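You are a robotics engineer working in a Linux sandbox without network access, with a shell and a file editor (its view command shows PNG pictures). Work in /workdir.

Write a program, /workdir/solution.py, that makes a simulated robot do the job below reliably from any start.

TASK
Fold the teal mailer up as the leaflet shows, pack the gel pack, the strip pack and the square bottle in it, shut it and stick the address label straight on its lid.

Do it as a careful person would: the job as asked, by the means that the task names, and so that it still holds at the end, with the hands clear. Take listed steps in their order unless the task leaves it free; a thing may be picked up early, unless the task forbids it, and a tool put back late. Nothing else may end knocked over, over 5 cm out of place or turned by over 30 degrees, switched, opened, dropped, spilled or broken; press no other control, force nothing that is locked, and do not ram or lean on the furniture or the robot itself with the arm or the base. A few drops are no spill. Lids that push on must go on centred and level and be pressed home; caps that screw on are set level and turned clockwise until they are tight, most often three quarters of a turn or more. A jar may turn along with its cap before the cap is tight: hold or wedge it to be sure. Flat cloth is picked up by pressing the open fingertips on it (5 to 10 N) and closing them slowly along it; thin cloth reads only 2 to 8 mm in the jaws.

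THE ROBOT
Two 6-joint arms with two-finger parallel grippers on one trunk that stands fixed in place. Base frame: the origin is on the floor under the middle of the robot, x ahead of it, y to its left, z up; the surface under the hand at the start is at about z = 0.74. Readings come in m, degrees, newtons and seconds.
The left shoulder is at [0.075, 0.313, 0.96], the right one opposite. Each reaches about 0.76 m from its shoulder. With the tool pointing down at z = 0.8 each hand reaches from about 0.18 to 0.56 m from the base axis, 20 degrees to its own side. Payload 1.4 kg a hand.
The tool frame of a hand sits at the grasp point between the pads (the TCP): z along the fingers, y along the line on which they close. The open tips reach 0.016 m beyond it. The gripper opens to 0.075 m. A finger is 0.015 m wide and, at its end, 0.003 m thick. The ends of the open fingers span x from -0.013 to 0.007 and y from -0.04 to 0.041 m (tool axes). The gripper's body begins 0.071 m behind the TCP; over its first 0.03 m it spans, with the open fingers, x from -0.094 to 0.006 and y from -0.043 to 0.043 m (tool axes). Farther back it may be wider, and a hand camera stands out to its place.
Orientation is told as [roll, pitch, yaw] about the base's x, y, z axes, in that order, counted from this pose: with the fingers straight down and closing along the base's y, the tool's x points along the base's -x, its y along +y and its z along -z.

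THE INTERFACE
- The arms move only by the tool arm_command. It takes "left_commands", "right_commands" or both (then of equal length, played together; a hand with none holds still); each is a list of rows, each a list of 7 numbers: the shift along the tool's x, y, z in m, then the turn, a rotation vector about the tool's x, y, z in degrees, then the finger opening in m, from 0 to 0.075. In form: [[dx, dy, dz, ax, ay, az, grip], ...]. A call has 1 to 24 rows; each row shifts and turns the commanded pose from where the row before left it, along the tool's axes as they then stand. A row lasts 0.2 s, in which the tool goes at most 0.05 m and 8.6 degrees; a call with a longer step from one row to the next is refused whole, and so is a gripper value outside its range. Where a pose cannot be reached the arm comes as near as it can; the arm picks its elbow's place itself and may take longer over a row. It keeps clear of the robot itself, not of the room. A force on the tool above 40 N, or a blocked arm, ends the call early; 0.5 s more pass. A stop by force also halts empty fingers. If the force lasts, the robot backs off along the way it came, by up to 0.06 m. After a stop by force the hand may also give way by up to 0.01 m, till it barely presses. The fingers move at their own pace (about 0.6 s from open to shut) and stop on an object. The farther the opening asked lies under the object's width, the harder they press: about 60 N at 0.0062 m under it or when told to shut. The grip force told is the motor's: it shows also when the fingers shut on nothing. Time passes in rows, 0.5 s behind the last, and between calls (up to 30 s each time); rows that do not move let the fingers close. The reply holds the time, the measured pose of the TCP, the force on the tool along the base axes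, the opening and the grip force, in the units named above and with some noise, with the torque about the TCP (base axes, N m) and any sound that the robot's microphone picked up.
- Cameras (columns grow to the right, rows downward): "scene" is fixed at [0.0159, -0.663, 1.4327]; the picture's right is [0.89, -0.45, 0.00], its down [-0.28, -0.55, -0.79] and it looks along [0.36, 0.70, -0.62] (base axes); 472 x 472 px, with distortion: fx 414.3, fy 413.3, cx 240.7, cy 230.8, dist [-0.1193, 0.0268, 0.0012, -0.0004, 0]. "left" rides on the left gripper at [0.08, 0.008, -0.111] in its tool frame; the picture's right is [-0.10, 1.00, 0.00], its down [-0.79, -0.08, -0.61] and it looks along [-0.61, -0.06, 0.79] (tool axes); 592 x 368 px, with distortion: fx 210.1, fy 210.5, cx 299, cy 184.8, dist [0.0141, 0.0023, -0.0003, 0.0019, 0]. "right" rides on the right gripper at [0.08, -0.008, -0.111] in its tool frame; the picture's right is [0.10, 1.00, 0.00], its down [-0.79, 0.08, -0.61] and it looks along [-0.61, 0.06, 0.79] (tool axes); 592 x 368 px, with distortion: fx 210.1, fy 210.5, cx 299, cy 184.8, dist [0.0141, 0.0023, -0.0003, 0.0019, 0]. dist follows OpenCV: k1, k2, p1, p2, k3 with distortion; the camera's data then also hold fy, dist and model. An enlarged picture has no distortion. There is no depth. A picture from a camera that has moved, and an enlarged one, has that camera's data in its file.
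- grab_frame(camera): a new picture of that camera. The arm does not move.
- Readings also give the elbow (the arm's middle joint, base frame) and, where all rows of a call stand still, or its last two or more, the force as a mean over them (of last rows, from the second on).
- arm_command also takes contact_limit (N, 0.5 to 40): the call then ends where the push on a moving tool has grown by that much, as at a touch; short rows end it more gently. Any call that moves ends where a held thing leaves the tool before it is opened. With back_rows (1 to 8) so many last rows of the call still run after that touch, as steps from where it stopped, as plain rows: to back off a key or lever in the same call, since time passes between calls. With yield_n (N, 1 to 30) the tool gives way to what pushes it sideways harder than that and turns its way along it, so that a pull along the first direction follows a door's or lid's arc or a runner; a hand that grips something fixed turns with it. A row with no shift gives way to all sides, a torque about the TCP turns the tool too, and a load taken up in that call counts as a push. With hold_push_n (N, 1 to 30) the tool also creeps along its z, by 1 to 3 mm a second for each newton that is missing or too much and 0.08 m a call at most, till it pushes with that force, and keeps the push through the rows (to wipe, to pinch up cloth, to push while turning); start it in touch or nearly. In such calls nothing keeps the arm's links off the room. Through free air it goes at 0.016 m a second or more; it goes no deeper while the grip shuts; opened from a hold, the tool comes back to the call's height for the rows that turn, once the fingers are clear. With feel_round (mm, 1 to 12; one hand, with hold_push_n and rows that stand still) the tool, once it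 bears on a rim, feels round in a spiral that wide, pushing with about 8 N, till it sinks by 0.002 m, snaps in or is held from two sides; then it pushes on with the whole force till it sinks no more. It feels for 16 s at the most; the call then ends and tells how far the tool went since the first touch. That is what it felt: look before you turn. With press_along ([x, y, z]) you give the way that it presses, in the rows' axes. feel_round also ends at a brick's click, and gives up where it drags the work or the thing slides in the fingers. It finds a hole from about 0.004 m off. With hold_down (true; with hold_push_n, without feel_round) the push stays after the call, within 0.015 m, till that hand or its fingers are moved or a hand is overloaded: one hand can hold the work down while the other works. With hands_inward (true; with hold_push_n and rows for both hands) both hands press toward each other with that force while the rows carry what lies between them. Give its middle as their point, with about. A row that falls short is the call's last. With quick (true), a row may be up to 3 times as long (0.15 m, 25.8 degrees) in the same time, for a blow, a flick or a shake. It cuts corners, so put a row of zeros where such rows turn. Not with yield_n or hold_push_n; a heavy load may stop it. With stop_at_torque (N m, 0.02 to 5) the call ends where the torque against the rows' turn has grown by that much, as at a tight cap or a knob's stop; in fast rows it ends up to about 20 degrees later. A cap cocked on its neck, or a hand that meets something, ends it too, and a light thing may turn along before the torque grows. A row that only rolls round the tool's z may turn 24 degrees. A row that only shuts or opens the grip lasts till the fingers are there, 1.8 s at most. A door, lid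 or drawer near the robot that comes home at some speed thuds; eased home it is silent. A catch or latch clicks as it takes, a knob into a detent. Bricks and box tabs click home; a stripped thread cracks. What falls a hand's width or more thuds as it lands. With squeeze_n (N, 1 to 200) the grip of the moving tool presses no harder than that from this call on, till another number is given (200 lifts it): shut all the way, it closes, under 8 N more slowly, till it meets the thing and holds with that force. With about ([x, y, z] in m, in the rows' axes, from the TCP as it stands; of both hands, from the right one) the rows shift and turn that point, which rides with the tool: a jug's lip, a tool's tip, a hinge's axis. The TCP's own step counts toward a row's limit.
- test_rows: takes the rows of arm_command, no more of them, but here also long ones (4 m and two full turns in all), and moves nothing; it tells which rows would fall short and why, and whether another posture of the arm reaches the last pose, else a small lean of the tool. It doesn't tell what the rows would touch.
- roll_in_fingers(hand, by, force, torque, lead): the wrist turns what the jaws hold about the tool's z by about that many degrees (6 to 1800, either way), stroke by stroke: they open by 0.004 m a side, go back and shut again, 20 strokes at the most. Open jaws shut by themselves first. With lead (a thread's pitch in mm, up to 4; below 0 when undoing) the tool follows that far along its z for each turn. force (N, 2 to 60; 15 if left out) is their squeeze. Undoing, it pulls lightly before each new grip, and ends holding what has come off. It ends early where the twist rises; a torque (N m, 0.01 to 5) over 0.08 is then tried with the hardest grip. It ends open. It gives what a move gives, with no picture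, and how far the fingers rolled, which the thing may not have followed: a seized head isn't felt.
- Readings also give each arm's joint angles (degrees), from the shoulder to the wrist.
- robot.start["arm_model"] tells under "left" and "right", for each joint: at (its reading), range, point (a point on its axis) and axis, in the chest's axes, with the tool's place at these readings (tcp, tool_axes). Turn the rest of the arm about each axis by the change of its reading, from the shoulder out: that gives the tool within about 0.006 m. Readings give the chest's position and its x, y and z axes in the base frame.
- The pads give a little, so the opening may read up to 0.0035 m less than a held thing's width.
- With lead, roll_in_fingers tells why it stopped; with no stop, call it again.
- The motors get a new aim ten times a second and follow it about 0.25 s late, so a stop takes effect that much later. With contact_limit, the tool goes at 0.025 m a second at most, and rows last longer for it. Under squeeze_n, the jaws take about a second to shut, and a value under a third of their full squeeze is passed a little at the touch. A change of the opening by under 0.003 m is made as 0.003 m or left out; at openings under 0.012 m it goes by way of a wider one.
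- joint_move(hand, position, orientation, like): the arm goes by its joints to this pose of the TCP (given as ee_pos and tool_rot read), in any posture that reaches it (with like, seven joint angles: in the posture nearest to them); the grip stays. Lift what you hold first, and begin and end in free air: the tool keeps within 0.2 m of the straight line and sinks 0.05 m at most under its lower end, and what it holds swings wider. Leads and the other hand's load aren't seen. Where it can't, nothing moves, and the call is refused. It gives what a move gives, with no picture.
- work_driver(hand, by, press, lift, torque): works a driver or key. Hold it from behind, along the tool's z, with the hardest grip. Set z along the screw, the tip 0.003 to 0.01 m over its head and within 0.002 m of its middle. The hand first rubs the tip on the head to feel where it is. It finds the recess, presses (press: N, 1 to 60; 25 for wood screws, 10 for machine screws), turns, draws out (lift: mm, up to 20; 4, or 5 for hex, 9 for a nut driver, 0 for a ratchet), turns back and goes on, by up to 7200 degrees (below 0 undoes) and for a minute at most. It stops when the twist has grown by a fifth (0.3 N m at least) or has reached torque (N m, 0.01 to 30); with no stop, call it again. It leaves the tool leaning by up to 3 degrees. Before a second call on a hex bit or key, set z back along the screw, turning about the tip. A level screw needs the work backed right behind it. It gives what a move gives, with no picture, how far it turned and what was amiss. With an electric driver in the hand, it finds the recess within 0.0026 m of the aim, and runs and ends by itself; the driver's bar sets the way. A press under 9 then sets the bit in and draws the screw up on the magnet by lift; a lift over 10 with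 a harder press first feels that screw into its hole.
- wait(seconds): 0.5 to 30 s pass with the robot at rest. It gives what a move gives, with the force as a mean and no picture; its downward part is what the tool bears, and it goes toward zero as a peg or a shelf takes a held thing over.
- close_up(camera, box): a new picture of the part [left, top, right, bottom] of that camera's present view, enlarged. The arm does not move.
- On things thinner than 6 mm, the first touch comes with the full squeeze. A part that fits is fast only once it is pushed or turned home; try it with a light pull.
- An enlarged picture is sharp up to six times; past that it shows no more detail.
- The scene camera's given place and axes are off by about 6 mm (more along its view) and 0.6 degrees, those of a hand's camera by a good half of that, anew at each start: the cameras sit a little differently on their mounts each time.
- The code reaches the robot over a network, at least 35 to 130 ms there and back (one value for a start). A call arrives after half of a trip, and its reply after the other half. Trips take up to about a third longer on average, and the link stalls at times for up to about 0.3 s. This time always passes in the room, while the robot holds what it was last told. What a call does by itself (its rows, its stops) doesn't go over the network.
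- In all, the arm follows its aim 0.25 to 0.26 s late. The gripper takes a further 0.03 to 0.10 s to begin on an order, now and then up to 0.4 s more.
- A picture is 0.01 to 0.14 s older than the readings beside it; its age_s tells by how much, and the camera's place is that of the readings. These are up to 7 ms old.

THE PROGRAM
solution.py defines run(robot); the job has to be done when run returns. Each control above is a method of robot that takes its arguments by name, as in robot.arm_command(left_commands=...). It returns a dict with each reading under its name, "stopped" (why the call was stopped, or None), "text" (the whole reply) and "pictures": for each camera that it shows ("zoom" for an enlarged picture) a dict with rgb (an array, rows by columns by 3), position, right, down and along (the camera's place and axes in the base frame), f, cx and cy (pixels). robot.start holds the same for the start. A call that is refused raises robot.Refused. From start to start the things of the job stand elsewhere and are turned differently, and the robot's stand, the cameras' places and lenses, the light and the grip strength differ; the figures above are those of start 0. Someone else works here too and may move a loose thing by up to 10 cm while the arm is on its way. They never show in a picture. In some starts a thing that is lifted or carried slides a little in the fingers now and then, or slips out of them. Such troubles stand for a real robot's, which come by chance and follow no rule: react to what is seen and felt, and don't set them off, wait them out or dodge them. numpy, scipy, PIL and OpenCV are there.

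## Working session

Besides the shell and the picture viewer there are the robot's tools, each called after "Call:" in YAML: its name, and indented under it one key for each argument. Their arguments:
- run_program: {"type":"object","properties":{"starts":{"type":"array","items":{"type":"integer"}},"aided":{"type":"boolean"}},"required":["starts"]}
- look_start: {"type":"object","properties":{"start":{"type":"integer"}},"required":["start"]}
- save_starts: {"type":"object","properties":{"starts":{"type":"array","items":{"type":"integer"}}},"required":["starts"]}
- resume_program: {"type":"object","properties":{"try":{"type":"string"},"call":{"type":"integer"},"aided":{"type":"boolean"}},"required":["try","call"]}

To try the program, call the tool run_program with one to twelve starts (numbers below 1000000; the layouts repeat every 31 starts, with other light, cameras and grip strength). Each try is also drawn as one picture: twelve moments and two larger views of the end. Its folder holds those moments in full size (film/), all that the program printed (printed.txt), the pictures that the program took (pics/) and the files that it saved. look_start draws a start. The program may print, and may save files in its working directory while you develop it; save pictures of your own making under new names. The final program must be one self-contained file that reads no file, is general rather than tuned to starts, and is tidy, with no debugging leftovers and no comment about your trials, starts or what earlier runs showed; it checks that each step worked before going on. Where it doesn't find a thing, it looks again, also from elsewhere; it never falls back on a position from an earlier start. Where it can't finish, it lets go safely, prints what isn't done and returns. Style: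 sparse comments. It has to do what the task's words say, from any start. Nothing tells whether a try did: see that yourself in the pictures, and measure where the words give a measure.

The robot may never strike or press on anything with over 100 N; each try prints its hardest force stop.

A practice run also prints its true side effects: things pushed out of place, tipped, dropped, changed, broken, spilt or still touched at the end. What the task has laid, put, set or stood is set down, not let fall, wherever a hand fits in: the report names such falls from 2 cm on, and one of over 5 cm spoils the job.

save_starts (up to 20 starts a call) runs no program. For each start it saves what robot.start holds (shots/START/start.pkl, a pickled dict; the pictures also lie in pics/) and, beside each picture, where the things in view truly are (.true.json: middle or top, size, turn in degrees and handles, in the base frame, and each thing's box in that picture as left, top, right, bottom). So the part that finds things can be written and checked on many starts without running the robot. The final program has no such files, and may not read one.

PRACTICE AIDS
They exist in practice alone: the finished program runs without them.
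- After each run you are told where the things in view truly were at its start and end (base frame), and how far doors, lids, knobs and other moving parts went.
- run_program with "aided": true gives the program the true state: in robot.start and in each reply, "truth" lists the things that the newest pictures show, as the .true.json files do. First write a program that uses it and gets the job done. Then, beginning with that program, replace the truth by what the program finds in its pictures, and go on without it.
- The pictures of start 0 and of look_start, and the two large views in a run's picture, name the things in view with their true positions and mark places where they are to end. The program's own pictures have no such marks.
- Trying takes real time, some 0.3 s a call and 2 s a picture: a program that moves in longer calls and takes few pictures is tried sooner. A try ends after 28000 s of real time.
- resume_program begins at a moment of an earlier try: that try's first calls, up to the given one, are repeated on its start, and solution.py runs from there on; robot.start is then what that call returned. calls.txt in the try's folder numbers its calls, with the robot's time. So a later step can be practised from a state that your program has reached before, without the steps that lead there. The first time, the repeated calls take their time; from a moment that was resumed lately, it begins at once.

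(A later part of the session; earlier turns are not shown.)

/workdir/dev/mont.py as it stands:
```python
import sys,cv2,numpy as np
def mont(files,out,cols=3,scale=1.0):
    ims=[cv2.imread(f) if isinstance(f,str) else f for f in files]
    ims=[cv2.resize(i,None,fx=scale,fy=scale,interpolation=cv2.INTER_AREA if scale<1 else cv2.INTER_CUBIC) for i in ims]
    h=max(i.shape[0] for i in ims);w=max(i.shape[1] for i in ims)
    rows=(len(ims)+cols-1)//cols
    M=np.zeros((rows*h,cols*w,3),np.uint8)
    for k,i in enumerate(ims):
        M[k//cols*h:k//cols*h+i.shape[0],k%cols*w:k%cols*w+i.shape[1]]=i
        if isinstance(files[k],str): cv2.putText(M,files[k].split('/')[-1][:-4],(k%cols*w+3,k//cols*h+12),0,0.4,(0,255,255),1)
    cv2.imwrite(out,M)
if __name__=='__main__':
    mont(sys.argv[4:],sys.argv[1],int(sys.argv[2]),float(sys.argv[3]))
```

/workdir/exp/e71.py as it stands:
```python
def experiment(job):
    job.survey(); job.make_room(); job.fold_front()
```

```bash
cd /workdir; cat dev/dry.py; cat src/h_pack.py
```

```text
"""dry.py exp/eN.py state.pkl : runs an experiment with a perfect fake robot"""
import sys,time,traceback
exec(open('/workdir/dev/lib.py').read())
job=offline(sys.argv[2]) if sys.argv[2].endswith("pkl") else layout(int(sys.argv[2])) if sys.argv[2].isdigit() else blank(*eval(sys.argv[2]))
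class Fake:
    start=job.robot.start; Refused=RuntimeError; t=0; truth={}; n=0; last=start
    def arm_command(self,**k): Fake.t+=.6+.2*len(k.get('left_commands') or k.get('right_commands')); return dict(stopped=None,text='')
    def wait(self,seconds): Fake.t+=seconds
    def joint_move(self,**k): return dict(stopped=None,text='')
    def grab_frame(self,camera): return self.start
    def close_up(self,camera,box): return dict(pictures=dict(zoom=self.start['pictures'][camera]))
SPY=job.robot=job.body.robot=job.sight.robot=Fake()
WIDTH=[4]
Packer.spot=lambda s,n:True
Packer.shows_inside=lambda s,n:True
Packer.holds=lambda s,n:s.left.grip<8
Packer.slid_in_hand=lambda s,n,f:0
Labeller.box_in=lambda s,shot:(s.sight.place,1)
_la=[85]
Labeller.lid_angle=lambda s,shots:_la.pop(0) if _la else 95
Labeller.label_in=lambda s,shots,T,spread:(T,apply(T,drooping(LABEL_CORNERS,12*(spread[6]>2),0)))
_find=Mover.find
Mover.find=lambda s,n,shots,near=None:True
def _sort(s,shot): shot.kinds={'white':shot.card>2}; shot.masked=shot.card*0
Finder.sort_pixels=_sort
_pry=Folder.pry_front
def _p(s,*a):
    WIDTH[0]=70; _pry(s,*a); WIDTH[0]=4
Folder.pry_front=_p
def _note(self,r):
    self.clicks+=1
    for a in (self.left,self.right): a.read=a.wanted; a.width=a.grip if a.grip>8 else WIDTH[0]
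    return r
Body.note=_note
Sight.fit=lambda self,*a,**k:1
Shot.overlap=lambda self,place,folds:-abs(folds["front"]-52)+(folds.get(("outer",1),0)+folds.get(("outer",-1),0))/1000
_move=Body.move
def _mv(self,paths,*aa,**k):
    if '-v' in sys.argv:
        n=max(map(len,paths.values()))
        sc=[{a:(lambda m:m if isinstance(m,Aim) else Aim(m))(p[min(i,len(p)-1)]) for a,p in paths.items()} for i in range(n)]
        for s in sc:
            for a,m in s.items():
                if m.grip is None: s[a]=Aim(m.T,a.grip,m.push,m.folds)
        print('   move',sys._getframe(1).f_back.f_lineno,[a.name for a in paths],job.room(sc).min(0).round())
    return _move(self,paths,*aa,**k)
Body.move=_mv
exec('def why'+open('/workdir/dev/devtools.py').read().split('def why')[1].split('#END')[0])
exec('def nm'+open('/workdir/dev/devtools.py').read().split('def nm')[1].split('\n')[0])
START=0;tf=lambda n:0;Mover.survey=lambda s:None
snap=lambda *a,**k:None
label_truth=keep_shots=off=err=truth_line=state=wrench=ang=lambda *a,**k:''
def true_things(job,edge): job.edge=edge
tab=lambda *a:None;in_box=lambda:''
def save(job,tag):
    d={k:('Pinch',v.name,v.flip,v.along,v.radius,v.slant) if isinstance(v,Pinch) else v for k,v in vars(job).items() if k not in ('robot','body','left','right','sight','cards','finder')}
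    pickle.dump(dict(n=0,job=d,left=vars(job.left),right=vars(job.right),x=job.sight.x,P=job.sight.P,mount=job.sight.mount),open(f'/tmp/dry_{tag}.pkl','wb'))
_log=log
def log(*a):
    if a[0] not in ('follow','look','box','lid','pry','picked','down','packed','steer','pinch','clicks','front taken',''): _log(*a)
exec(open(sys.argv[1]).read())
t0=time.time()
try: experiment(job)
finally: print('robot time',round(Fake.t),'cpu',round(time.time()-t0,1))


# ---------------------------------------------------------------- the things to pack

# Where each lies in the mailer, how the hand leans as it sets it down, and how far before that place it comes down.
SLOTS = {GEL: (flat(-21, -5, 0, 3), -4, 0), STRIPS: (flat(-24, -5, 0, 20), -4, 0), BOTTLE: (flat(50, 12, 90, 3), 43, 10)}
# A kind of pixel, and the least share of its top that a packed thing shows it on; the front wall hides much of the bottle.
PACKED = {GEL: ('blue', 0.2), STRIPS: ('not card or blue', 0.6), BOTTLE: ('not card', 0.05)}
CLEAR_FROM = 335
# With the elbow's angle under this, the hand swings on for a while after a move.
STRETCHED = 55


def grasp(name, place, flip, lean):
    """The fingertips across a thing that lies at this place."""
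    height = SIZES[name][2]
    tip = max(6, height - 13)
    return place @ hand((cos(flip) * (height - tip) / 2 * np.tan(np.radians(lean)), 0, tip), flip, lean)


class Packer(Closer):
    carried = None

    def pick_aims(self, name, place, *stance):
        T, wide = grasp(name, place, *stance), min(75, SIZES[name][1] + 30)
        return [Aim(in_reach(self.left, backed(T, 75)), wide), Aim(T, wide, touch=(name,)),
                Aim(shifted(T, Z * 38), SIZES[name][1], touch=(name,))]

    def holds(self, name):
        return -3.5 < self.left.width - SIZES[name][1] < 3

    def glance(self, arm):
        if inverse(arm.side, arm.read)[0][2] < STRETCHED:
            self.body.note(self.robot.wait(seconds=2))
        shot = self.sight.shoot(arm.name)
        self.finder.sort_pixels(shot)
        return shot

    def spot(self, name):
        """Looks again from where the left hand is; tells whether the thing still lies where it was."""
        arm, old = self.left, self.places[name]
        if not self.find(name, [self.glance(arm)], old):
            self.seek(name)
            return False
        change = inv(old) @ self.places[name]
        if abs(bearing(change[:, 0])) > 90:
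            self.note_thing(name, self.places[name] @ flat(0, 0, 180, 0))
        return np.linalg.norm(change[:2, 3]) < 20 and abs(wrap(bearing(change[:, 0]), 180)) < 15

    def pick(self, name, flip, lean):
        arm = self.left
        views = [backed(grasp(name, self.places[name], flip, less), 75) for less in np.linspace(min(lean, 5), lean, 8)]
        view = next((T for T in views if arm.room(T) > 6), in_reach(arm, views[-1]))
        self.travel(arm, Aim(view, min(75, SIZES[name][1] + 30)), rest=1)
        if not self.spot(name):
            return False
        above, there, lifted = self.pick_aims(name, self.places[name], flip, lean)
        if min(arm.room(there.T), arm.room(lifted.T)) < 3:
            return False
        self.go(arm, above, Aim(backed(there.T, 35), there.grip))
        self.go(arm, there, speed=90, rest=1)
        self.go(arm, Aim(there.T, 0), rest=8, squeeze_n=10)
        if arm.width > SIZES[name][1] + 1:
            self.go(arm, Aim(there.T, 0), rest=5)
        log('picked', name, arm.width, state(self, arm))
        self.in_hand = inv(arm.at) @ self.places[name]
        if self.holds(name):
            self.go(arm, Aim(lifted.T, 0), speed=80)
        if not self.holds(name):
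            self.go(arm, Aim(arm.goal, there.grip), above, squeeze_n=200)
            return False
        del self.things[name]
        self.carried = name, flip, lean
        return True

    def lower(self, name, T, *way):
        """Lowers the held thing till it rests; tells whether it has got down to its place."""
        arm = self.left
        self.go(arm, *(way or [shifted(T, Z * 10)]), speed=70, rest=1)
        if not self.holds(name):
            return False
        self.go(arm, Aim(T, 0, -Z * 1.5), speed=25, rest=1)
        log('down', name, state(self, arm))
        return arm.at[2, 3] < T[2, 3] + 9

    def release(self, name, place, T, play):
        arm = self.left
        self.go(arm, Aim(T, SIZES[name][1] + play), rest=3, squeeze_n=200)
        self.carried = None
        self.go(arm, backed(T, 30), in_reach(arm, backed(T, 85)), speed=90)
        self.note_thing(name, place)

    def put_back(self, name, *stance):
        """Returns the thing to where it was taken; False if it has left the fingers."""
        arm, (above, there, lifted) = self.left, self.pick_aims(name, self.places[name], *stance)
        if not self.holds(name):
            self.carried = None
            self.go(arm, Aim(arm.goal, above.grip), squeeze_n=200)
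            return False
        self.travel(arm, Aim(lifted.T, 0))
        rests = self.lower(name, there.T)
        self.release(name, self.places[name], there.T, 25)
        return rests

    def handy(self, name, place):
        """Whether a thing that lies here can be taken as it must be held for packing."""
        def free(aim):
            return self.left.room(aim.T) > 5 and Posture(1, aim.T, aim.grip).trunk_gap() > 12

        return (np.hypot(*place[:2, 3] - (60, 300)) < 510
                and any(all(map(free, self.pick_aims(name, place, flip, SLOTS[name][1]))) for flip in (0, 180)))

    def free_spots(self, name, clear_from):
        """Places beside the work, the nearest first."""
        others = cKDTree(np.vstack([points for other, points in self.things.items() if other != name])[:, :2])
        spots, start = [], self.places[name]
        xs, ys = np.arange(max(self.edge + 45, 290), 540, 15), np.arange(clear_from + 35, 560, 15)
        for x, y, yaw in block(xs, ys, range(0, 360, 30)):
            spot = flat(x, y, yaw)
            corners = apply(spot, corners_of(name))
            if corners[:, 1].min() > clear_from + 15 and corners[:, 0].min() > self.edge + 15 and np.hypot(x - 60, y - 300) < 490:
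                gap = others.query(solid(spot, SIZES[name], 25)[:, :2])[0].min()
                cost = np.linalg.norm((spot - start)[:2, 3]) / 5 + abs(wrap(yaw - bearing(start[:, 0]))) / 4
                spots += [(cost + 10 * max(0, 45 - gap) - min(y, 505) / 4, x, y, yaw)] * int(gap > 14)
        spots = (flat(*spot[1:]) for spot in sorted(spots))
        return list(itertools.islice((spot for spot in spots if self.handy(name, spot)), 31))

    def pull_near(self, name):
        """Hooks the shut fingertips behind a thing that lies too far out to be grasped, and draws it nearer."""
        arm = self.left

        def pulling(side, yaw, lean, beyond):
            place = self.places[name]
            out = unit((place[:3, 3] - (60, 300, 0)) * (1, 1, 0))
            across = place[:3, 1] * np.sign(place[:3, 1] @ out)
            T = hand(place[:3, 3] + across * (SIZES[name][1] / 2 + beyond) + Z * 7, bearing(out) + side * yaw, lean, bearing(out))
            drawn = shifted(T, -unit(across + out) * (beyond + 60))
            over = shifted(T, Z * (SIZES[name][2] + 8) - out * 10)
            return [{arm: aim} for aim in (Aim(in_reach(arm, backed(over, 50)), 0), Aim(over, 0), Aim(T, 0),
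                                           Aim(drawn, 0, touch=(name,)), Aim(shifted(drawn, Z * 55 + out * 5), 0, touch=(name,)))]

        try:
            stance = self.plan(pulling, (40, 42, 32), (50, 20, 22), SIGNS[1])
        except NoRoom:
            raise Failure(f'the {name} lies out of reach') from None
        self.travel(arm, pulling(*stance)[0][arm], rest=1)
        if self.spot(name):
            self.go(arm, *[scene[arm] for scene in pulling(*stance)[1:]], speed=70, rest=1)
            self.go(arm, in_reach(arm, backed(arm.goal, 50)), rest=1)
            self.note_thing(name, shifted(self.places[name], unit((vec(60, 300, TABLE) - self.places[name][:3, 3])) * 55))
            self.spot(name)

    def set_aside(self, name, clear_from=CLEAR_FROM):
        """Moves a thing that lies in the way of the folding, or too far out for packing, to a place beside the work."""
        arm = self.left
        for _ in range(9):
            if self.things[name][:, 1].min() > clear_from and self.handy(name, self.places[name]):
                return
            for limit in range(CLEAR_FROM, 250, -25):
                spots = self.free_spots(name, limit)
                if spots:
                    break
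            else:
                break
            clear_from, start = min(clear_from, limit), self.places[name]
            farther = shifted(start, 15 * unit(start[:3, 3] - (60, 300, TABLE)))
            log('spots', name, limit, len(spots))

            def moving(k, flip, lean):
                return [{arm: aim} for place in (farther, start, spots[k]) for aim in self.pick_aims(name, place, flip, lean)]

            try:
                choices = itertools.product({min(k, len(spots) - 1) for k in (0, 3, 10, 30)}, (0, 180))
                k, *stance = self.plan(moving, (10,), (32,), sorted(choices), 4)
            except NoRoom:
                self.pull_near(name)
                continue
            if self.pick(name, *stance):
                _, there, lifted = self.pick_aims(name, spots[k], *stance)
                self.go(arm, *joint_line(arm, arm.goal, lifted.T), speed=120)
                if self.lower(name, there.T):
                    self.release(name, spots[k], there.T, 25)
                    continue
                self.go(arm, lifted.T)
                if not self.put_back(name, *stance):
                    self.spot(name)
        raise Failure(f'the {name} cannot be moved aside')

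    def make_room(self):
        for name in sorted(SLOTS, key=lambda name: np.hypot(*self.places[name][:2, 3] - (60, 400))):
            self.set_aside(name)
        self.park(self.left)

    def slot_aims(self, name, lean, slid=0, **changes):
        place, (slot, _, ahead) = changes.get('place', self.sight.place), SLOTS[name]
        T, width = grasp(name, place @ slot @ pose(-X * slid), 0, lean), SIZES[name][1]
        over, changes = shifted(T, Z * 70 - place[:3, 1] * ahead), {**changes, 'back': 89, 'lid': 0}
        return [Aim(over, width, folds=changes), Aim(T, width, folds=changes, touch=[*SLOTS, *NAMES])]

    def way_in(self, name, lean):
        """Round the left wing and in over the wall, with less lean, which keeps the camera off the trunk."""
        T, y = self.slot_aims(name, 0.7 * lean)[0].T, SLOTS[name][0][1, 3] - 22
        return [pose(apply(self.sight.place, (*point, T[2, 3] - TABLE + abs(lean) / 3)), T)
                for point in ((-265, 50), (-190, y), (-35, y))]

    def slid_in_hand(self, name, flip):
        """How far the held thing lies off its place between the fingers, along its length."""
        expected = self.left.at @ self.in_hand
        shot = self.glance(self.left)
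        keep_shots(self, 'over', [shot])
        seen = self.finder.refine(name, [shot], expected, (0, 4), 'not card or blue' if name == STRIPS else 'not card')
        log('in hand', (inv(expected) @ seen)[:3, 3], rotvec(inv(expected) @ seen))
        return (inv(expected) @ seen)[0, 3] * cos(flip)

    def shows_inside(self, name):
        """Whether a thing that has left the fingers shows in the mailer, at its place or elsewhere."""
        shot, (kind, share) = self.glance(self.left), PACKED[name]
        keep_shots(self, 'inside', [shot])
        top = apply(self.sight.place @ SLOTS[name][0], shape_of(name)[0])
        log('shows', name, self.finder.cover([shot], [shot.kinds[kind] * (1 - shot.masked)], top) / max(1, self.finder.cover([shot], [1 - shot.masked], top)), in_box())
        if self.finder.cover([shot], [(shot.kinds[kind] - share) * (1 - shot.masked)], top) > 0:
            return True
        inside = (abs(apply(inv(self.sight.place), GRID)[..., :2]) < (70, 35)).all(2)
        return self.finder.search(name, [shot], inside, {})[0] > 0.45

    def lies_outside(self, name):
        with suppress(Failure):
            self.seek(name)
        return (abs((inv(self.sight.place) @ self.places[name])[:2, 3]) > (95, 55)).any()

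    def pack(self, name):
        arm, (slot, usual, _) = self.left, SLOTS[name]

        def packing(flip, lean):
            between = Aim(hand((380, 300, 900), 0), 0)
            aims = self.pick_aims(name, self.places[name], flip, lean) + [between] + self.slot_aims(name, lean)
            return [{arm: aim} for aim in aims]

        for _ in range(5):
            self.set_aside(name, -np.inf)
            flip, lean = self.plan(packing, (usual,), (6,), ((0,), (180,)))
            if not self.pick(name, flip, lean):
                continue
            self.look(self.right, moved=6)
            over, way = self.slot_aims(name, lean)[0].T, self.way_in(name, lean)
            self.go(arm, *joint_line(arm, arm.goal, in_reach(arm, shifted(arm.goal, Z * 35))), speed=120)
            self.travel(arm, Aim(way[0], 0), *way[1:], over, speed=120, rest=1)
            self.look(self.right, moved=8)
            slid = self.slid_in_hand(name, flip) if self.holds(name) else np.inf
            done = abs(slid) < 20
            if done:
                over, T = (aim.T for aim in self.slot_aims(name, lean, slid - np.clip(slid, -2, 2)))
                done = self.lower(name, T, over, shifted(over, -Z * 62), shifted(T, Z * 4))
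                if not done:
                    self.go(arm, over)
            if done:
                self.release(name, self.sight.place @ slot, T, 6.5)
            inside = not self.holds(name) and self.shows_inside(name)
            self.go(arm, *[shifted(T, Z * 15) for T in way[::-1]])
            if inside or done and not self.lies_outside(name):
                return self.note_thing(name, self.sight.place @ slot)
            if not done and not self.put_back(name, flip, lean):
                self.spot(name)
        raise Failure(f'the {name} cannot be packed')

    def fill(self):
        def filling(*there):
            away = Aim(self.rest_pose(self.right), 0)
            scenes = [{self.left: self.slot_aims(name, lean, place=flat(*there))[1], self.right: away}
                      for name, (_, lean, _) in SLOTS.items()]
            return scenes + [{self.right: self.holding(flat(*there))}]

        self.set_tray(flat(*self.plan(filling, (max(self.edge + 50, 385), 10, -50), (30, 60, 15))))
        save(self, 'tray')
        for name in SLOTS:
            self.pack(name)
        self.park(self.left)
        for name in SLOTS:
            del self.things[name]
```

```bash
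cd /workdir; R=runs/148_start1031; tail -22 $R/calls.txt; ls $R/pics | grep png | tail -12; rm -f pics/m.png; python3 dev/mont.py pics/m.png 3 0.9 $R/film/00*.png $R/film/11*.png $(ls $R/pics/*.png | tail -4)
```

```text
52 86.1 s arm_command
53 87.5 s arm_command
54 89.2 s arm_command
55 93.3 s arm_command
56 95.9 s wait
57 96.0 s grab_frame
58 97.8 s arm_command
59 98.9 s arm_command
60 101.3 s arm_command
61 102.4 s arm_command
62 107.0 s arm_command
63 108.4 s arm_command
64 109.7 s arm_command
65 111.1 s arm_command
66 112.9 s arm_command
67 115.3 s arm_command
68 124.6 s arm_command
69 126.2 s arm_command
70 127.7 s arm_command
71 128.9 s arm_command
72 130.5 s arm_command
73 131.7 s arm_command
014_left.png
017_left.png
019_left.png
022_left.png
026_zoom.png
027_right.png
029_right.png
032_right.png
034_right.png
040_left.png
056_left.png
072_left.png
```

View /workdir/pics/m.png

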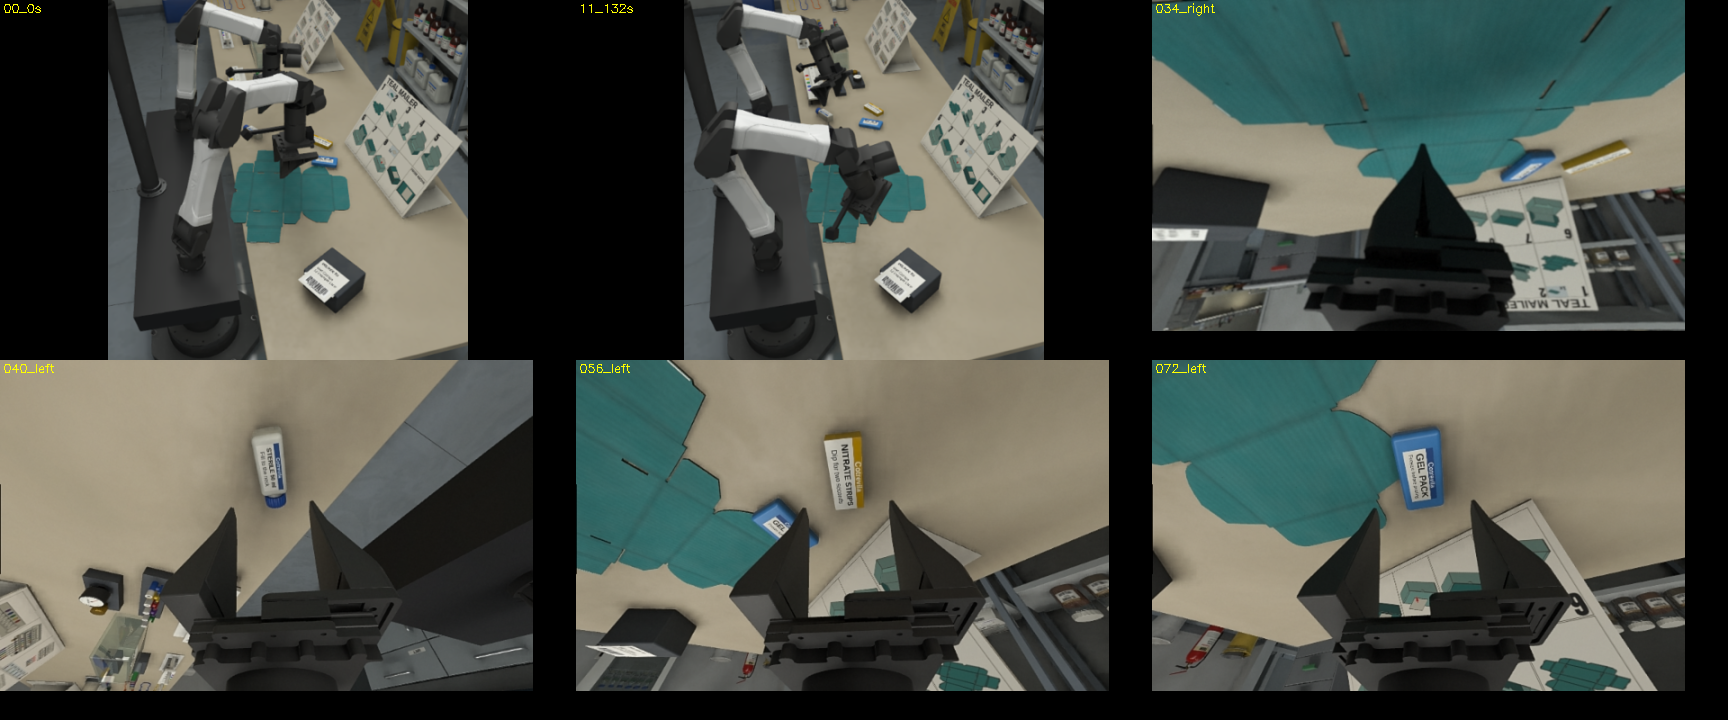

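```bash
cd /workdir; timeout 300 python3 dev/dry.py exp/e71.py 8 2>&1 | cut -c1-260 | head -40; for r in runs/1*_start{132,163,1000,39,70,101,8}; do [ -f $r/log.txt ] && { echo $r; grep -E "plan (cranking|prying)" $r/log.txt | head -3 | cut -c1-260; }; done; cat src/c_room.py
```

```text
spots square bottle 335 31
plan moving [ 0.  0. 10.] [11. 60. 39. 50. 47. 50.] 0.0 
spots strip pack 335 31
plan moving [ 0.  0. 10.] [ 27.  49. 222.  50.  38.  50.] 0.0 
spots gel pack 335 31
plan moving [ 0.  0. 10.] [ 29.  49. 177.  50.  25.  50.] 0.0 
plan cranking [  1. -38.  -8. 400. -40. -45.] [16. 15. 27. 50. 50. 33.] 0.0 
plan prying [ -1.  -1.  -1.  67. -22.  27.] [16. 11. -5. 50. 50. 50.] 2.8 0l.trunk=-2 1l.trunk=-5
plan prying [-1.  1. -1. 45.  0. 28.] [17. 34. 31. 50. 50. 50.] 0.0 
edge met 0 0 7.0
plan prying [-1.  1. -1. 45.  0. 28.] [15. 34. 38. 50. 50. 50.] 0.0 
edge met 0 0 7.0
plan bringing [  -1.   -1.   -1.   46.   -9.  412.  -17. -102.] [ 4. 23. 11. 50. 50. 50.] 0.28 0l.trunk=11
plan bringing [  1.  -1.   1.  42.   0. 400. -40. -45.] [18. 53. 58. 50. 50. 50.] 0.0 
plan cranking [  1. -41. -14. 404. -40. -46.] [22. 14. 20. 50. 50. 20.] 0.0 
robot time 228 cpu 23.9
runs/135_start132
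[66] plan cranking [  1. -38.  -8. 400. -40. -45.] [19. 15. 27. 50. 50. 33.] 0.0 
[66] plan prying [ -1.  -1.  -1.  67. -22.  27.] [16. 12. -5. 50. 50. 50.] 2.79 0l.trunk=-2 1l.trunk=-5
[74] plan prying [-1.  1. -1. 45.  0. 28.] [19. 34. 25. 50. 50. 50.] 0.0 
runs/140_start132
[67] plan cranking [  1. -38.  -8. 400. -40. -45.] [19. 15. 27. 50. 50. 33.] 0.0 
[67] plan prying [ -1.  -1.  -1.  67. -22.  27.] [16. 12. -5. 50. 50. 50.] 2.78 0l.trunk=-2 1l.trunk=-5
[79] plan prying [-1.  1. -1. 45.  0. 28.] [19. 34. 21. 50. 50. 50.] 0.0 
def panel_points(outline, step=6.0):
    rim = [a + t * (b - a) for a, b in zip(outline, np.roll(outline, -1, 0))
           for t in np.arange(0, 1, step / np.linalg.norm(b - a))]
    low, high = outline.min(0), outline.max(0)
    inside = [(x, y, HALF) for x in np.arange(low[0] + 4, high[0], 9) for y in np.arange(low[1] + 4, high[1], 9)
              if cv2.pointPolygonTest(outline[:, :2].astype('f4'), (x, y), False) > 0]
    return np.array(rim + inside)


POINTS = {name: panel_points(panel[3]) for name, panel in PANELS.items()}


# ---------------------------------------------------------------- room for the hands

NOTHING = np.zeros((0, 3))


def block(xs, ys, zs):
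    return np.array([(x, y, z) for x in xs for y in ys for z in zs], float)


def solid(T, size, step=10.0):
    """Points that fill a cuboid."""
    return apply(T, block(*(np.linspace(-s / 2, s / 2, int(s / step) + 2) for s in size)))


CASING = [block((-94, 6), (-48, 48), (-117, -80)), block((-76, -12), (-32, 32), (-215, -117)),
          block((66, 100), (-22, 22), (-150, -115)), block((-20, 70), (-8, 8), (-140, -120))]
FINGER_CUTS = [block((x, 6), (0, t), (z,)) for z, x, t in ((0, -6, 3), (-22, -24, 8), (-45, -48, 18), (-62, -92, 27),
                                                           (-80, -94, 28))]
FINGER = [np.vstack(pair) for pair in zip(FINGER_CUTS, FINGER_CUTS[1:])]
CASING_FACES, FINGER_FACES = ([np.unique(ConvexHull(part).equations.round(6), axis=0) for part in parts]
                              for parts in (CASING, FINGER))
CASING_POINTS = np.unique(np.vstack([(p[:, None] + p).reshape(-1, 3) / 2 for p in CASING]), axis=0)
BULK, BULK_RADII = np.array([(87, -8, -136), (-44, -6, -195), (-37, -2, -59)]), vec(31, 52, 88)


def fingers(width):
    return [(part + Y * width / 2) * (1, s, 1) for s in (1, -1) for part in FINGER]


def hand_points(T, width):
    return apply(T, np.vstack([CASING_POINTS] + fingers(width)))


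def outside(faces, p):
    return min((p @ H[:, :3].T + H[:, 3]).max(1).min() for H in faces) if len(p) else 50.0


def hand_gaps(T, width, points):
    """How far the nearest of the points lies from the gripper's casing and from its fingers."""
    p = apply(inv(T), points)
    p = p[(abs(p - (0, 0, -105)) < (130, 90, 140)).all(1)]
    near = p[(p[:, 2] > -100) & (p[:, 0] < 30)]
    return (outside(CASING_FACES, p[p[:, 2] < -50]),
            outside(FINGER_FACES, np.c_[near[:, 0], abs(near[:, 1]) - width / 2, near[:, 2]]))


def link_points(side, T):
    """Points along the middle of the wrist's motor, the wrist and the forearm."""
    q = inverse(side, T)[0]
    out, wrist = vec(cos(q[0]), sin(q[0]), 0), apply(T, WRIST - TIP)
    pitch = q[1] + q[2] + q[3] - 180
    knuckle = wrist + DROP * (out * sin(pitch) + Z * cos(pitch))
    elbow = vec(60, 300 * side, 960) + out * (20 + UPPER * sin(q[1])) + Z * UPPER * cos(q[1])
    motor = wrist + 65 * (out * cos(pitch) - Z * sin(pitch))
    return np.vstack([np.linspace(motor, wrist, 3), (wrist + knuckle) / 2, np.linspace(knuckle, elbow, 8)])


class Posture:
    """An arm as an obstacle."""

    def __init__(self, side, T, width):
        self.T, self.width, self.points, self.links = T, width, hand_points(T, width), link_points(side, T)

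    def gap(self, other):
        gaps = [np.linalg.norm(self.links[:, None] - other.links, axis=2).min() - 100]
        for a, b in ((self, other), (other, self)):
            gaps += [*hand_gaps(a.T, a.width, b.points), np.linalg.norm(a.points[:, None] - b.links, axis=2).min() - 52]
        return min(gaps)

    def link_gap(self, points):
        return np.linalg.norm(self.links[:7, None] - points[::3], axis=2).min(initial=90) - 40

    def table_gap(self):
        z = self.points[:, 2] - TABLE
        upper = apply(inv(self.T), self.points)[:, 2] < -30
        return min(z[upper].min(), self.links[:, 2].min() - TABLE - 45)

    def trunk_gap(self):
        x, y, z = apply(self.T, BULK).T
        gaps = [np.linalg.norm(np.maximum(v, 0), axis=0) + np.minimum(v.max(0), 0)
                for v in (np.array([x - 150, z - 845]), np.array([x - 100, abs(abs(y) - 300) - 40, z - 962]))]
        return (np.minimum(*gaps) - BULK_RADII).min()


def search(misses, usual, spread, tries=24):
    """The values within the spread that miss least, with a slight liking for the usual ones."""
    usual, spread = np.array(usual, float), np.array(spread, float)

    def residuals(u):
        return np.r_[misses(usual + u * spread), 0.25 * u]

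    def cost(u):
        return np.square(residuals(u)).sum()

    best = np.zeros(len(usual))
    if cost(best) > 0.02:
        best = least_squares(residuals, best, jac=lambda u: slopes(residuals, u), bounds=(-1, 1), max_nfev=10,
                             ftol=0.02).x
    if cost(best) > 1:
        guess = min(np.random.default_rng(0).uniform(-0.8, 0.8, (tries, len(usual))), key=cost)
        best = min(best, least_squares(residuals, guess, jac=lambda u: slopes(residuals, u), bounds=(-1, 1),
                                       max_nfev=10, ftol=0.02).x, key=cost)
    return usual + best * spread


def slopes(function, x, step=0.03):
    here = function(x)
    return np.array([function(x + d) - here for d in np.eye(len(x)) * step]).T / step
```

```bash
cd /workdir; cat > /tmp/margins.py <<'E'
import glob,re,numpy as np,collections
D=collections.defaultdict(list)
for f in glob.glob('runs/1[3-4][0-9]_*/log.txt'):
    n=int(f.split('/')[1][:3])
    if n<133: continue
    for l in open(f):
        m=re.match(r'\[\d+\] plan (\w+) \[(.*?)\] \[(.*?)\] (\S+)',l)
        if m:
            v=np.array(m[3].split(),float); D[m[1]].append((v,f.split('/')[1]))
lim=np.array((0,-2,-5,-12,-12,-8))
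for k,vs in D.items():
    A=np.array([v for v,_ in vs]); sl=(A-lim).min(1)
    o=np.argsort(sl)[:3]
    print(k,len(vs),'min',A.min(0),[(vs[i][1],int(sl[i])) for i in o])
E
python3 /tmp/margins.py; cat src/g_lid.py
```

```text
moving 162 min [-307.   25.   25.    8.   -5.   50.] [('142_start136', -307), ('135_start136', -175), ('142_start136', -174)]
cranking 79 min [ 5. 14. 20. 50. 41.  8.] [('136_start149', 5), ('135_start130', 5), ('135_start139', 6)]
prying 170 min [ 5. 12. -5. 30. 50.  6.] [('135_start132', 0), ('140_start132', 0), ('135_start137', 5)]
bringing 53 min [ 6. 10.  3. 17. 41. 19.] [('136_start153', 6), ('142_start153', 6), ('136_start147', 6)]
lifting 30 min [ 4. 10. 17.  4. 14. 50.] [('136_start143', 4), ('135_start134', 4), ('144_start1023', 4)]
pinning 61 min [ 12.  11. 108.   5.   4.   2.] [('133_start55', 10), ('136_start153', 12), ('135_start139', 13)]
tucking 59 min [ 5. 14. 20.  2.  5. 30.] [('135_start125', 5), ('136_start153', 5), ('136_start156', 5)]
sweeping 118 min [ 5. 12. 29. -6.  4. 22.] [('136_start156', 5), ('136_start151', 6), ('135_start125', 6)]
pushing 59 min [ 6. 64. 36. 50. 13. 17.] [('135_start125', 6), ('144_start1021', 6), ('144_start1023', 6)]
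rolling 118 min [ 6. 36. 17.  5.  1. 17.] [('135_start124', 6), ('144_start1023', 6), ('144_start1038', 7)]
taking 88 min [ 6. 64. 20.  7.  2. 50.] [('136_start146', 6), ('144_start1018', 6), ('136_start143', 7)]
filling 29 min [  5.  36. 106.   8.  50.  50.] [('144_start1038', 5), ('135_start139', 6), ('136_start152', 6)]
packing 92 min [ 6. 33. 19.  6.  2. 50.] [('144_start1021', 6), ('136_start153', 6), ('135_start124', 6)]
combing 87 min [ 5. 60. 75. 10.  5. 25.] [('135_start133', 5), ('135_start136', 5), ('136_start147', 5)]
viewing 447 min [  9. 181. 187.  50.  50.  15.] [('145_start1017', 9), ('135_start133', 13), ('133_start55', 13)]
labelling 84 min [ 5. 19. -4. 12. 17. 19.] [('134_start55', 1), ('134_start55', 2), ('134_start55', 2)]
stroking 31 min [10. 87. 88. 50. 50. 19.] [('134_start55', 10), ('135_start124', 23), ('135_start137', 25)]
pulling 21 min [-68.   2. 222.  12.  -6.  50.] [('142_start136', -68), ('142_start136', 5), ('135_start136', 6)]


# ---------------------------------------------------------------- the lid

class Comb:
    """A hand that comes over a crease: one fingertip folds the panel toward the other, which stays behind the lid."""

    def __init__(self, name, flip, along, slant):
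        self.name, self.flip, self.along, self.slant = name, flip, along, slant

    def aim(self, frame, angle, radius, tilt, width, back=0, **folds):
        _, at, out, _ = PANELS[self.name]
        side = abs(np.cross(out, Z))
        inward, closing = Z * cos(angle) - out * sin(angle), Z * cos(tilt) + out * sin(tilt)
        z = (Z * sin(tilt) - out * cos(tilt)) * cos(self.slant) - side * sin(self.slant)
        tip = at + side * self.along + radius * (out * cos(angle) + Z * sin(angle)) - HALF * inward
        tip = tip - closing * (width / 2 + 3 * (inward @ closing > 0))
        T = frame @ pose(tip, np.c_[np.cross(self.flip * closing, z), self.flip * closing, z])
        return Aim(backed(T, back), width, frame[:3, :3] @ inward, {**folds, self.name: max(0, angle)},
                   family('lid') if angle > -10 else ())


class Closer(Folder):
    # The fold, the fingertip's distance from the crease, the hand's tilt and its opening.
    WING = np.array([(-25, 35, 15, 14), (5, 33, 15, 14), (45, 31, 12, 30), (90, 30, 5, 50), (125, 30, 0, 44),
                     (155, 31, 0, 27), (176, 31, 0, 7)], float)
    FLAP = np.array([(-22, 45, 15, 24), (5, 44, 15, 24), (45, 42, 15, 44), (85, 38, 25, 58), (113, 35, 35, 50)], float)
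    AJAR, CORNER = 18, 38

    def lid_frame(self, angle):
        return self.sight.place @ frames({'back': self.sight.folds['back'], 'lid': angle})['lid']

    def hold_lid(self, arm, frame, inset, widths):
        """Checks the pinch on the lid and presses the mailer down with it; from now on the hand tells where the lid is."""
        if not widths[0] < arm.width < widths[1]:
            raise Failure('the fingers have missed the lid')
        frame = frame @ pose(Z * (apply(inv(frame), arm.at[:3, 3])[2] - HALF - inset))
        self.anchor = arm.name, inv(arm.at) @ frame
        self.go(arm, Aim(arm.at, 0, -Z * 12), rest=1)

    def held_lid(self):
        """Renews the mailer's place and the lid's fold from the hand that holds the lid."""
        name, offset = self.anchor
        T = getattr(self, name).at
        normal, (x, _, z) = (T @ offset)[:3, 2], inv(offset)[:3, 3]
        angle, yaw = np.degrees(np.arcsin(-normal[2])), bearing(normal) + 90
        on_lid = T[:3, 3] - normal * (z - HALF)
        across = 54 - (on_lid[2] - TABLE - 58 - HALF) * np.tan(np.radians(angle))
        self.sight.expect_place(flat(*(on_lid - turn(Z * yaw) @ (x, across, 0))[:2], yaw), 4)
        self.sight.expect('back', 90, 1)
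        self.sight.expect('lid', angle, 3)
        return self.lid_frame(angle)

    def comb_aim(self, comb, table, stage, frame, **more):
        return comb.aim(frame, *(np.interp(stage, 10 * np.arange(len(table)), column) for column in table.T), **more)

    def take_lid(self, arm):
        s, place = arm.side, self.sight.place

        def taking(flip, along, slant):
            pinch = Pinch('lid', flip, -s * along, 86, -s * slant)
            return [{arm: pinch.aim(place, {'back': self.sight.folds['back'], 'lid': 0}, 40, back=back)} for back in (75, 0)]

        before, there = (scene[arm] for scene in self.plan_scenes(taking, (55, 35), (20, 25), SIGNS[1]))
        self.travel(arm, before, there)
        self.go(arm, Aim(there.T, 0), rest=3)
        self.hold_lid(arm, self.lid_frame(0), 0, (1, 4.5))

    def fold_wing(self, s):
        """Folds a wing flat on the lid and keeps both pinched."""
        arm, upright = self.arm_at(s), self.held_lid()

        def combing(*stance):
            comb = Comb(('wing', s), *stance)
            aims = [self.comb_aim(comb, self.WING, stage, upright, back=back)
                    for stage, back in ((0, 40), (0, 0), (30, 0), (60, 0))]
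            if s < 0:
                aims.append(self.comb_aim(comb, self.WING, 60, self.lid_frame(self.AJAR), lid=self.AJAR, flap=116))
                aims[-1].touch = ['lid', comb.name]
            return [{arm: aim} for aim in aims]

        def aim_at(stage):
            return self.comb_aim(comb, self.WING, stage, self.held_lid())

        stance = self.plan(combing, (162, 35), (12, 20), SIGNS[1])
        comb = Comb(('wing', s), *stance)
        self.travel(arm, combing(*stance)[0][arm], aim_at(0).T)
        effort = 3
        for stages in ((12, 16), (20, 25, 30), (40, 50)):
            effort = self.steer(arm, aim_at, stages, effort, 7)
            snap(self, f'wing{stages[-1]}', (arm.name,), arm=arm)
        self.go(arm, Aim(arm.goal, 0), Aim(aim_at(60).T, 0), rest=3)
        snap(self, 'squeezed', (arm.name,), arm=arm)
        self.sight.expect(('wing', s), 172, 3)
        self.hold_lid(arm, self.held_lid(), 2, (3.5, 11))
        self.held_lid()
        log(err(self))

    def leave_wing(self, s):
        arm = self.arm_at(s)
        self.go(arm, Aim(arm.at, 0), Aim(arm.at, 24), rest=2)
        ahead = self.way((0, -1, 0))
        self.go(arm, Aim(shifted(backed(arm.goal, 15), ahead * 12), 50), Aim(shifted(backed(arm.goal, 50), ahead * 20), 70),
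                Aim(shifted(backed(arm.goal, 95), ahead * 20), 70), speed=80)
        self.sight.expect(('wing', s), 101, 5)
        snap(self, 'wing', (arm.name,), arm=arm)

    def corner_aim(self, comb, lid):
        """The corner of lid and flap, held between the fingertips and pushed toward the table."""
        aim = comb.aim(self.lid_frame(lid), *self.FLAP[-1, :3], self.CORNER, lid=lid)
        slope = np.clip(lid - 30, 0, 20)
        aim.push = self.way((0, sin(slope), -cos(slope)))
        return aim

    def fold_flap(self):
        arm, holder = self.right, self.left
        grasp = inv(self.held_lid()) @ holder.at
        self.go(holder, *[Aim(self.lid_frame(a) @ grasp, 0, -Z * 12) for a in (self.AJAR / 2, self.AJAR)], speed=60, rest=1)
        ajar = self.held_lid()
        snap(self, 'ajar', ('right',), arm=self.left)

        def aim_at(stage):
            return self.comb_aim(comb, self.FLAP, stage, self.held_lid())

        def combing(*stance):
            comb = Comb('flap', *stance)
            aims = [self.comb_aim(comb, self.FLAP, k, ajar, back=back) for k, back in ((0, 20), (0, 0), (40, 0))]
            return [{arm: aim} for aim in aims] + [{arm: self.corner_aim(comb, 68), holder: Aim(self.rest_pose(holder), 0)}]

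        stance = self.plan(combing, (20, 15), (25, 25), SIGNS[1])
        comb = Comb('flap', *stance)
        self.travel(arm, combing(*stance)[0][arm], aim_at(0).T)
        effort = 6
        for stages in ((12, 16), (20, 25), (30, 35), (40,)):
            effort = self.steer(arm, aim_at, stages, effort, 11)
            snap(self, f'flap{stages[-1]}', (arm.name,), arm=arm)
            log(err(self))
        self.sight.expect('flap', 112, 4)
        corner = self.corner_aim(comb, self.sight.folds['lid'])
        self.go(arm, Aim(corner.T, corner.grip, arm.push), speed=20, rest=2)
        self.go(arm, Aim(corner.T, corner.grip, corner.push * 6))
        snap(self, 'corner', (arm.name,), arm=arm)
        return comb

    def shut(self, comb):
        arm = self.right
        effort = 5
        for lid in (25, 31, 38, 45, 51, 56, 61, 65):
            aim, inward = self.corner_aim(comb, lid), self.way((0, sin(lid), -cos(lid)))
            # The fingers follow the corner, should it slide out between them.
            self.go(arm, Aim(shifted(aim.T, inward * 3), self.CORNER - 6, aim.push * effort), speed=90, squeeze_n=10)
            effort = np.clip(effort + 0.25 * (aim.T - arm.at)[:3, 3] @ self.way((0, -cos(lid), -sin(lid))), 3, 7.5 - lid / 25)
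            snap(self, f'lid{lid}', ('left',), arm=arm); log('effort', effort)
        save(self, 'tucked')
        start = self.corner_aim(comb, 69)
        for lid, lean, width, push in ((69, 17, 58, 4), (72, 34, 75, 4), (81, 34, 75, 5), (90, 34, 75, 6), (90, 34, 75, 10)):
            R = turn(self.way(-X) * lean) @ start.T[:3, :3]
            tip = apply(self.lid_frame(lid), (comb.along, 183, -1))
            self.go(arm, Aim(pose(tip + R[:, 1] * comb.flip * width / 2, R), width, -Z * push), speed=50, rest=1,
                    squeeze_n=200)
            snap(self, f'down{lid}', ('left',), arm=arm)
        self.robot.wait(seconds=10)
        self.go(arm, shifted(arm.goal, Z * 60), rest=3)
        for name in family('lid'):
            self.sight.expect(name, 90, 1)
        snap(self, 'free', ('scene', 'left'), arm=arm)

    def close(self):
        self.look(self.left, self.right, moved=6)
        self.take_side(1)
        self.set_tray(flat(max(self.edge + 50, 390), 0, -90))
        save(self, 'square')
        self.take_lid(self.left)
        self.fold_wing(1)
        self.let_go(self.left, 40, 75)
        self.fold_wing(-1)
        self.leave_wing(1)
        save(self, 'wings')
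        comb = self.fold_flap()
        self.leave_wing(-1)
        self.shut(comb)
        self.park(self.right)
        self.park(self.left)
```

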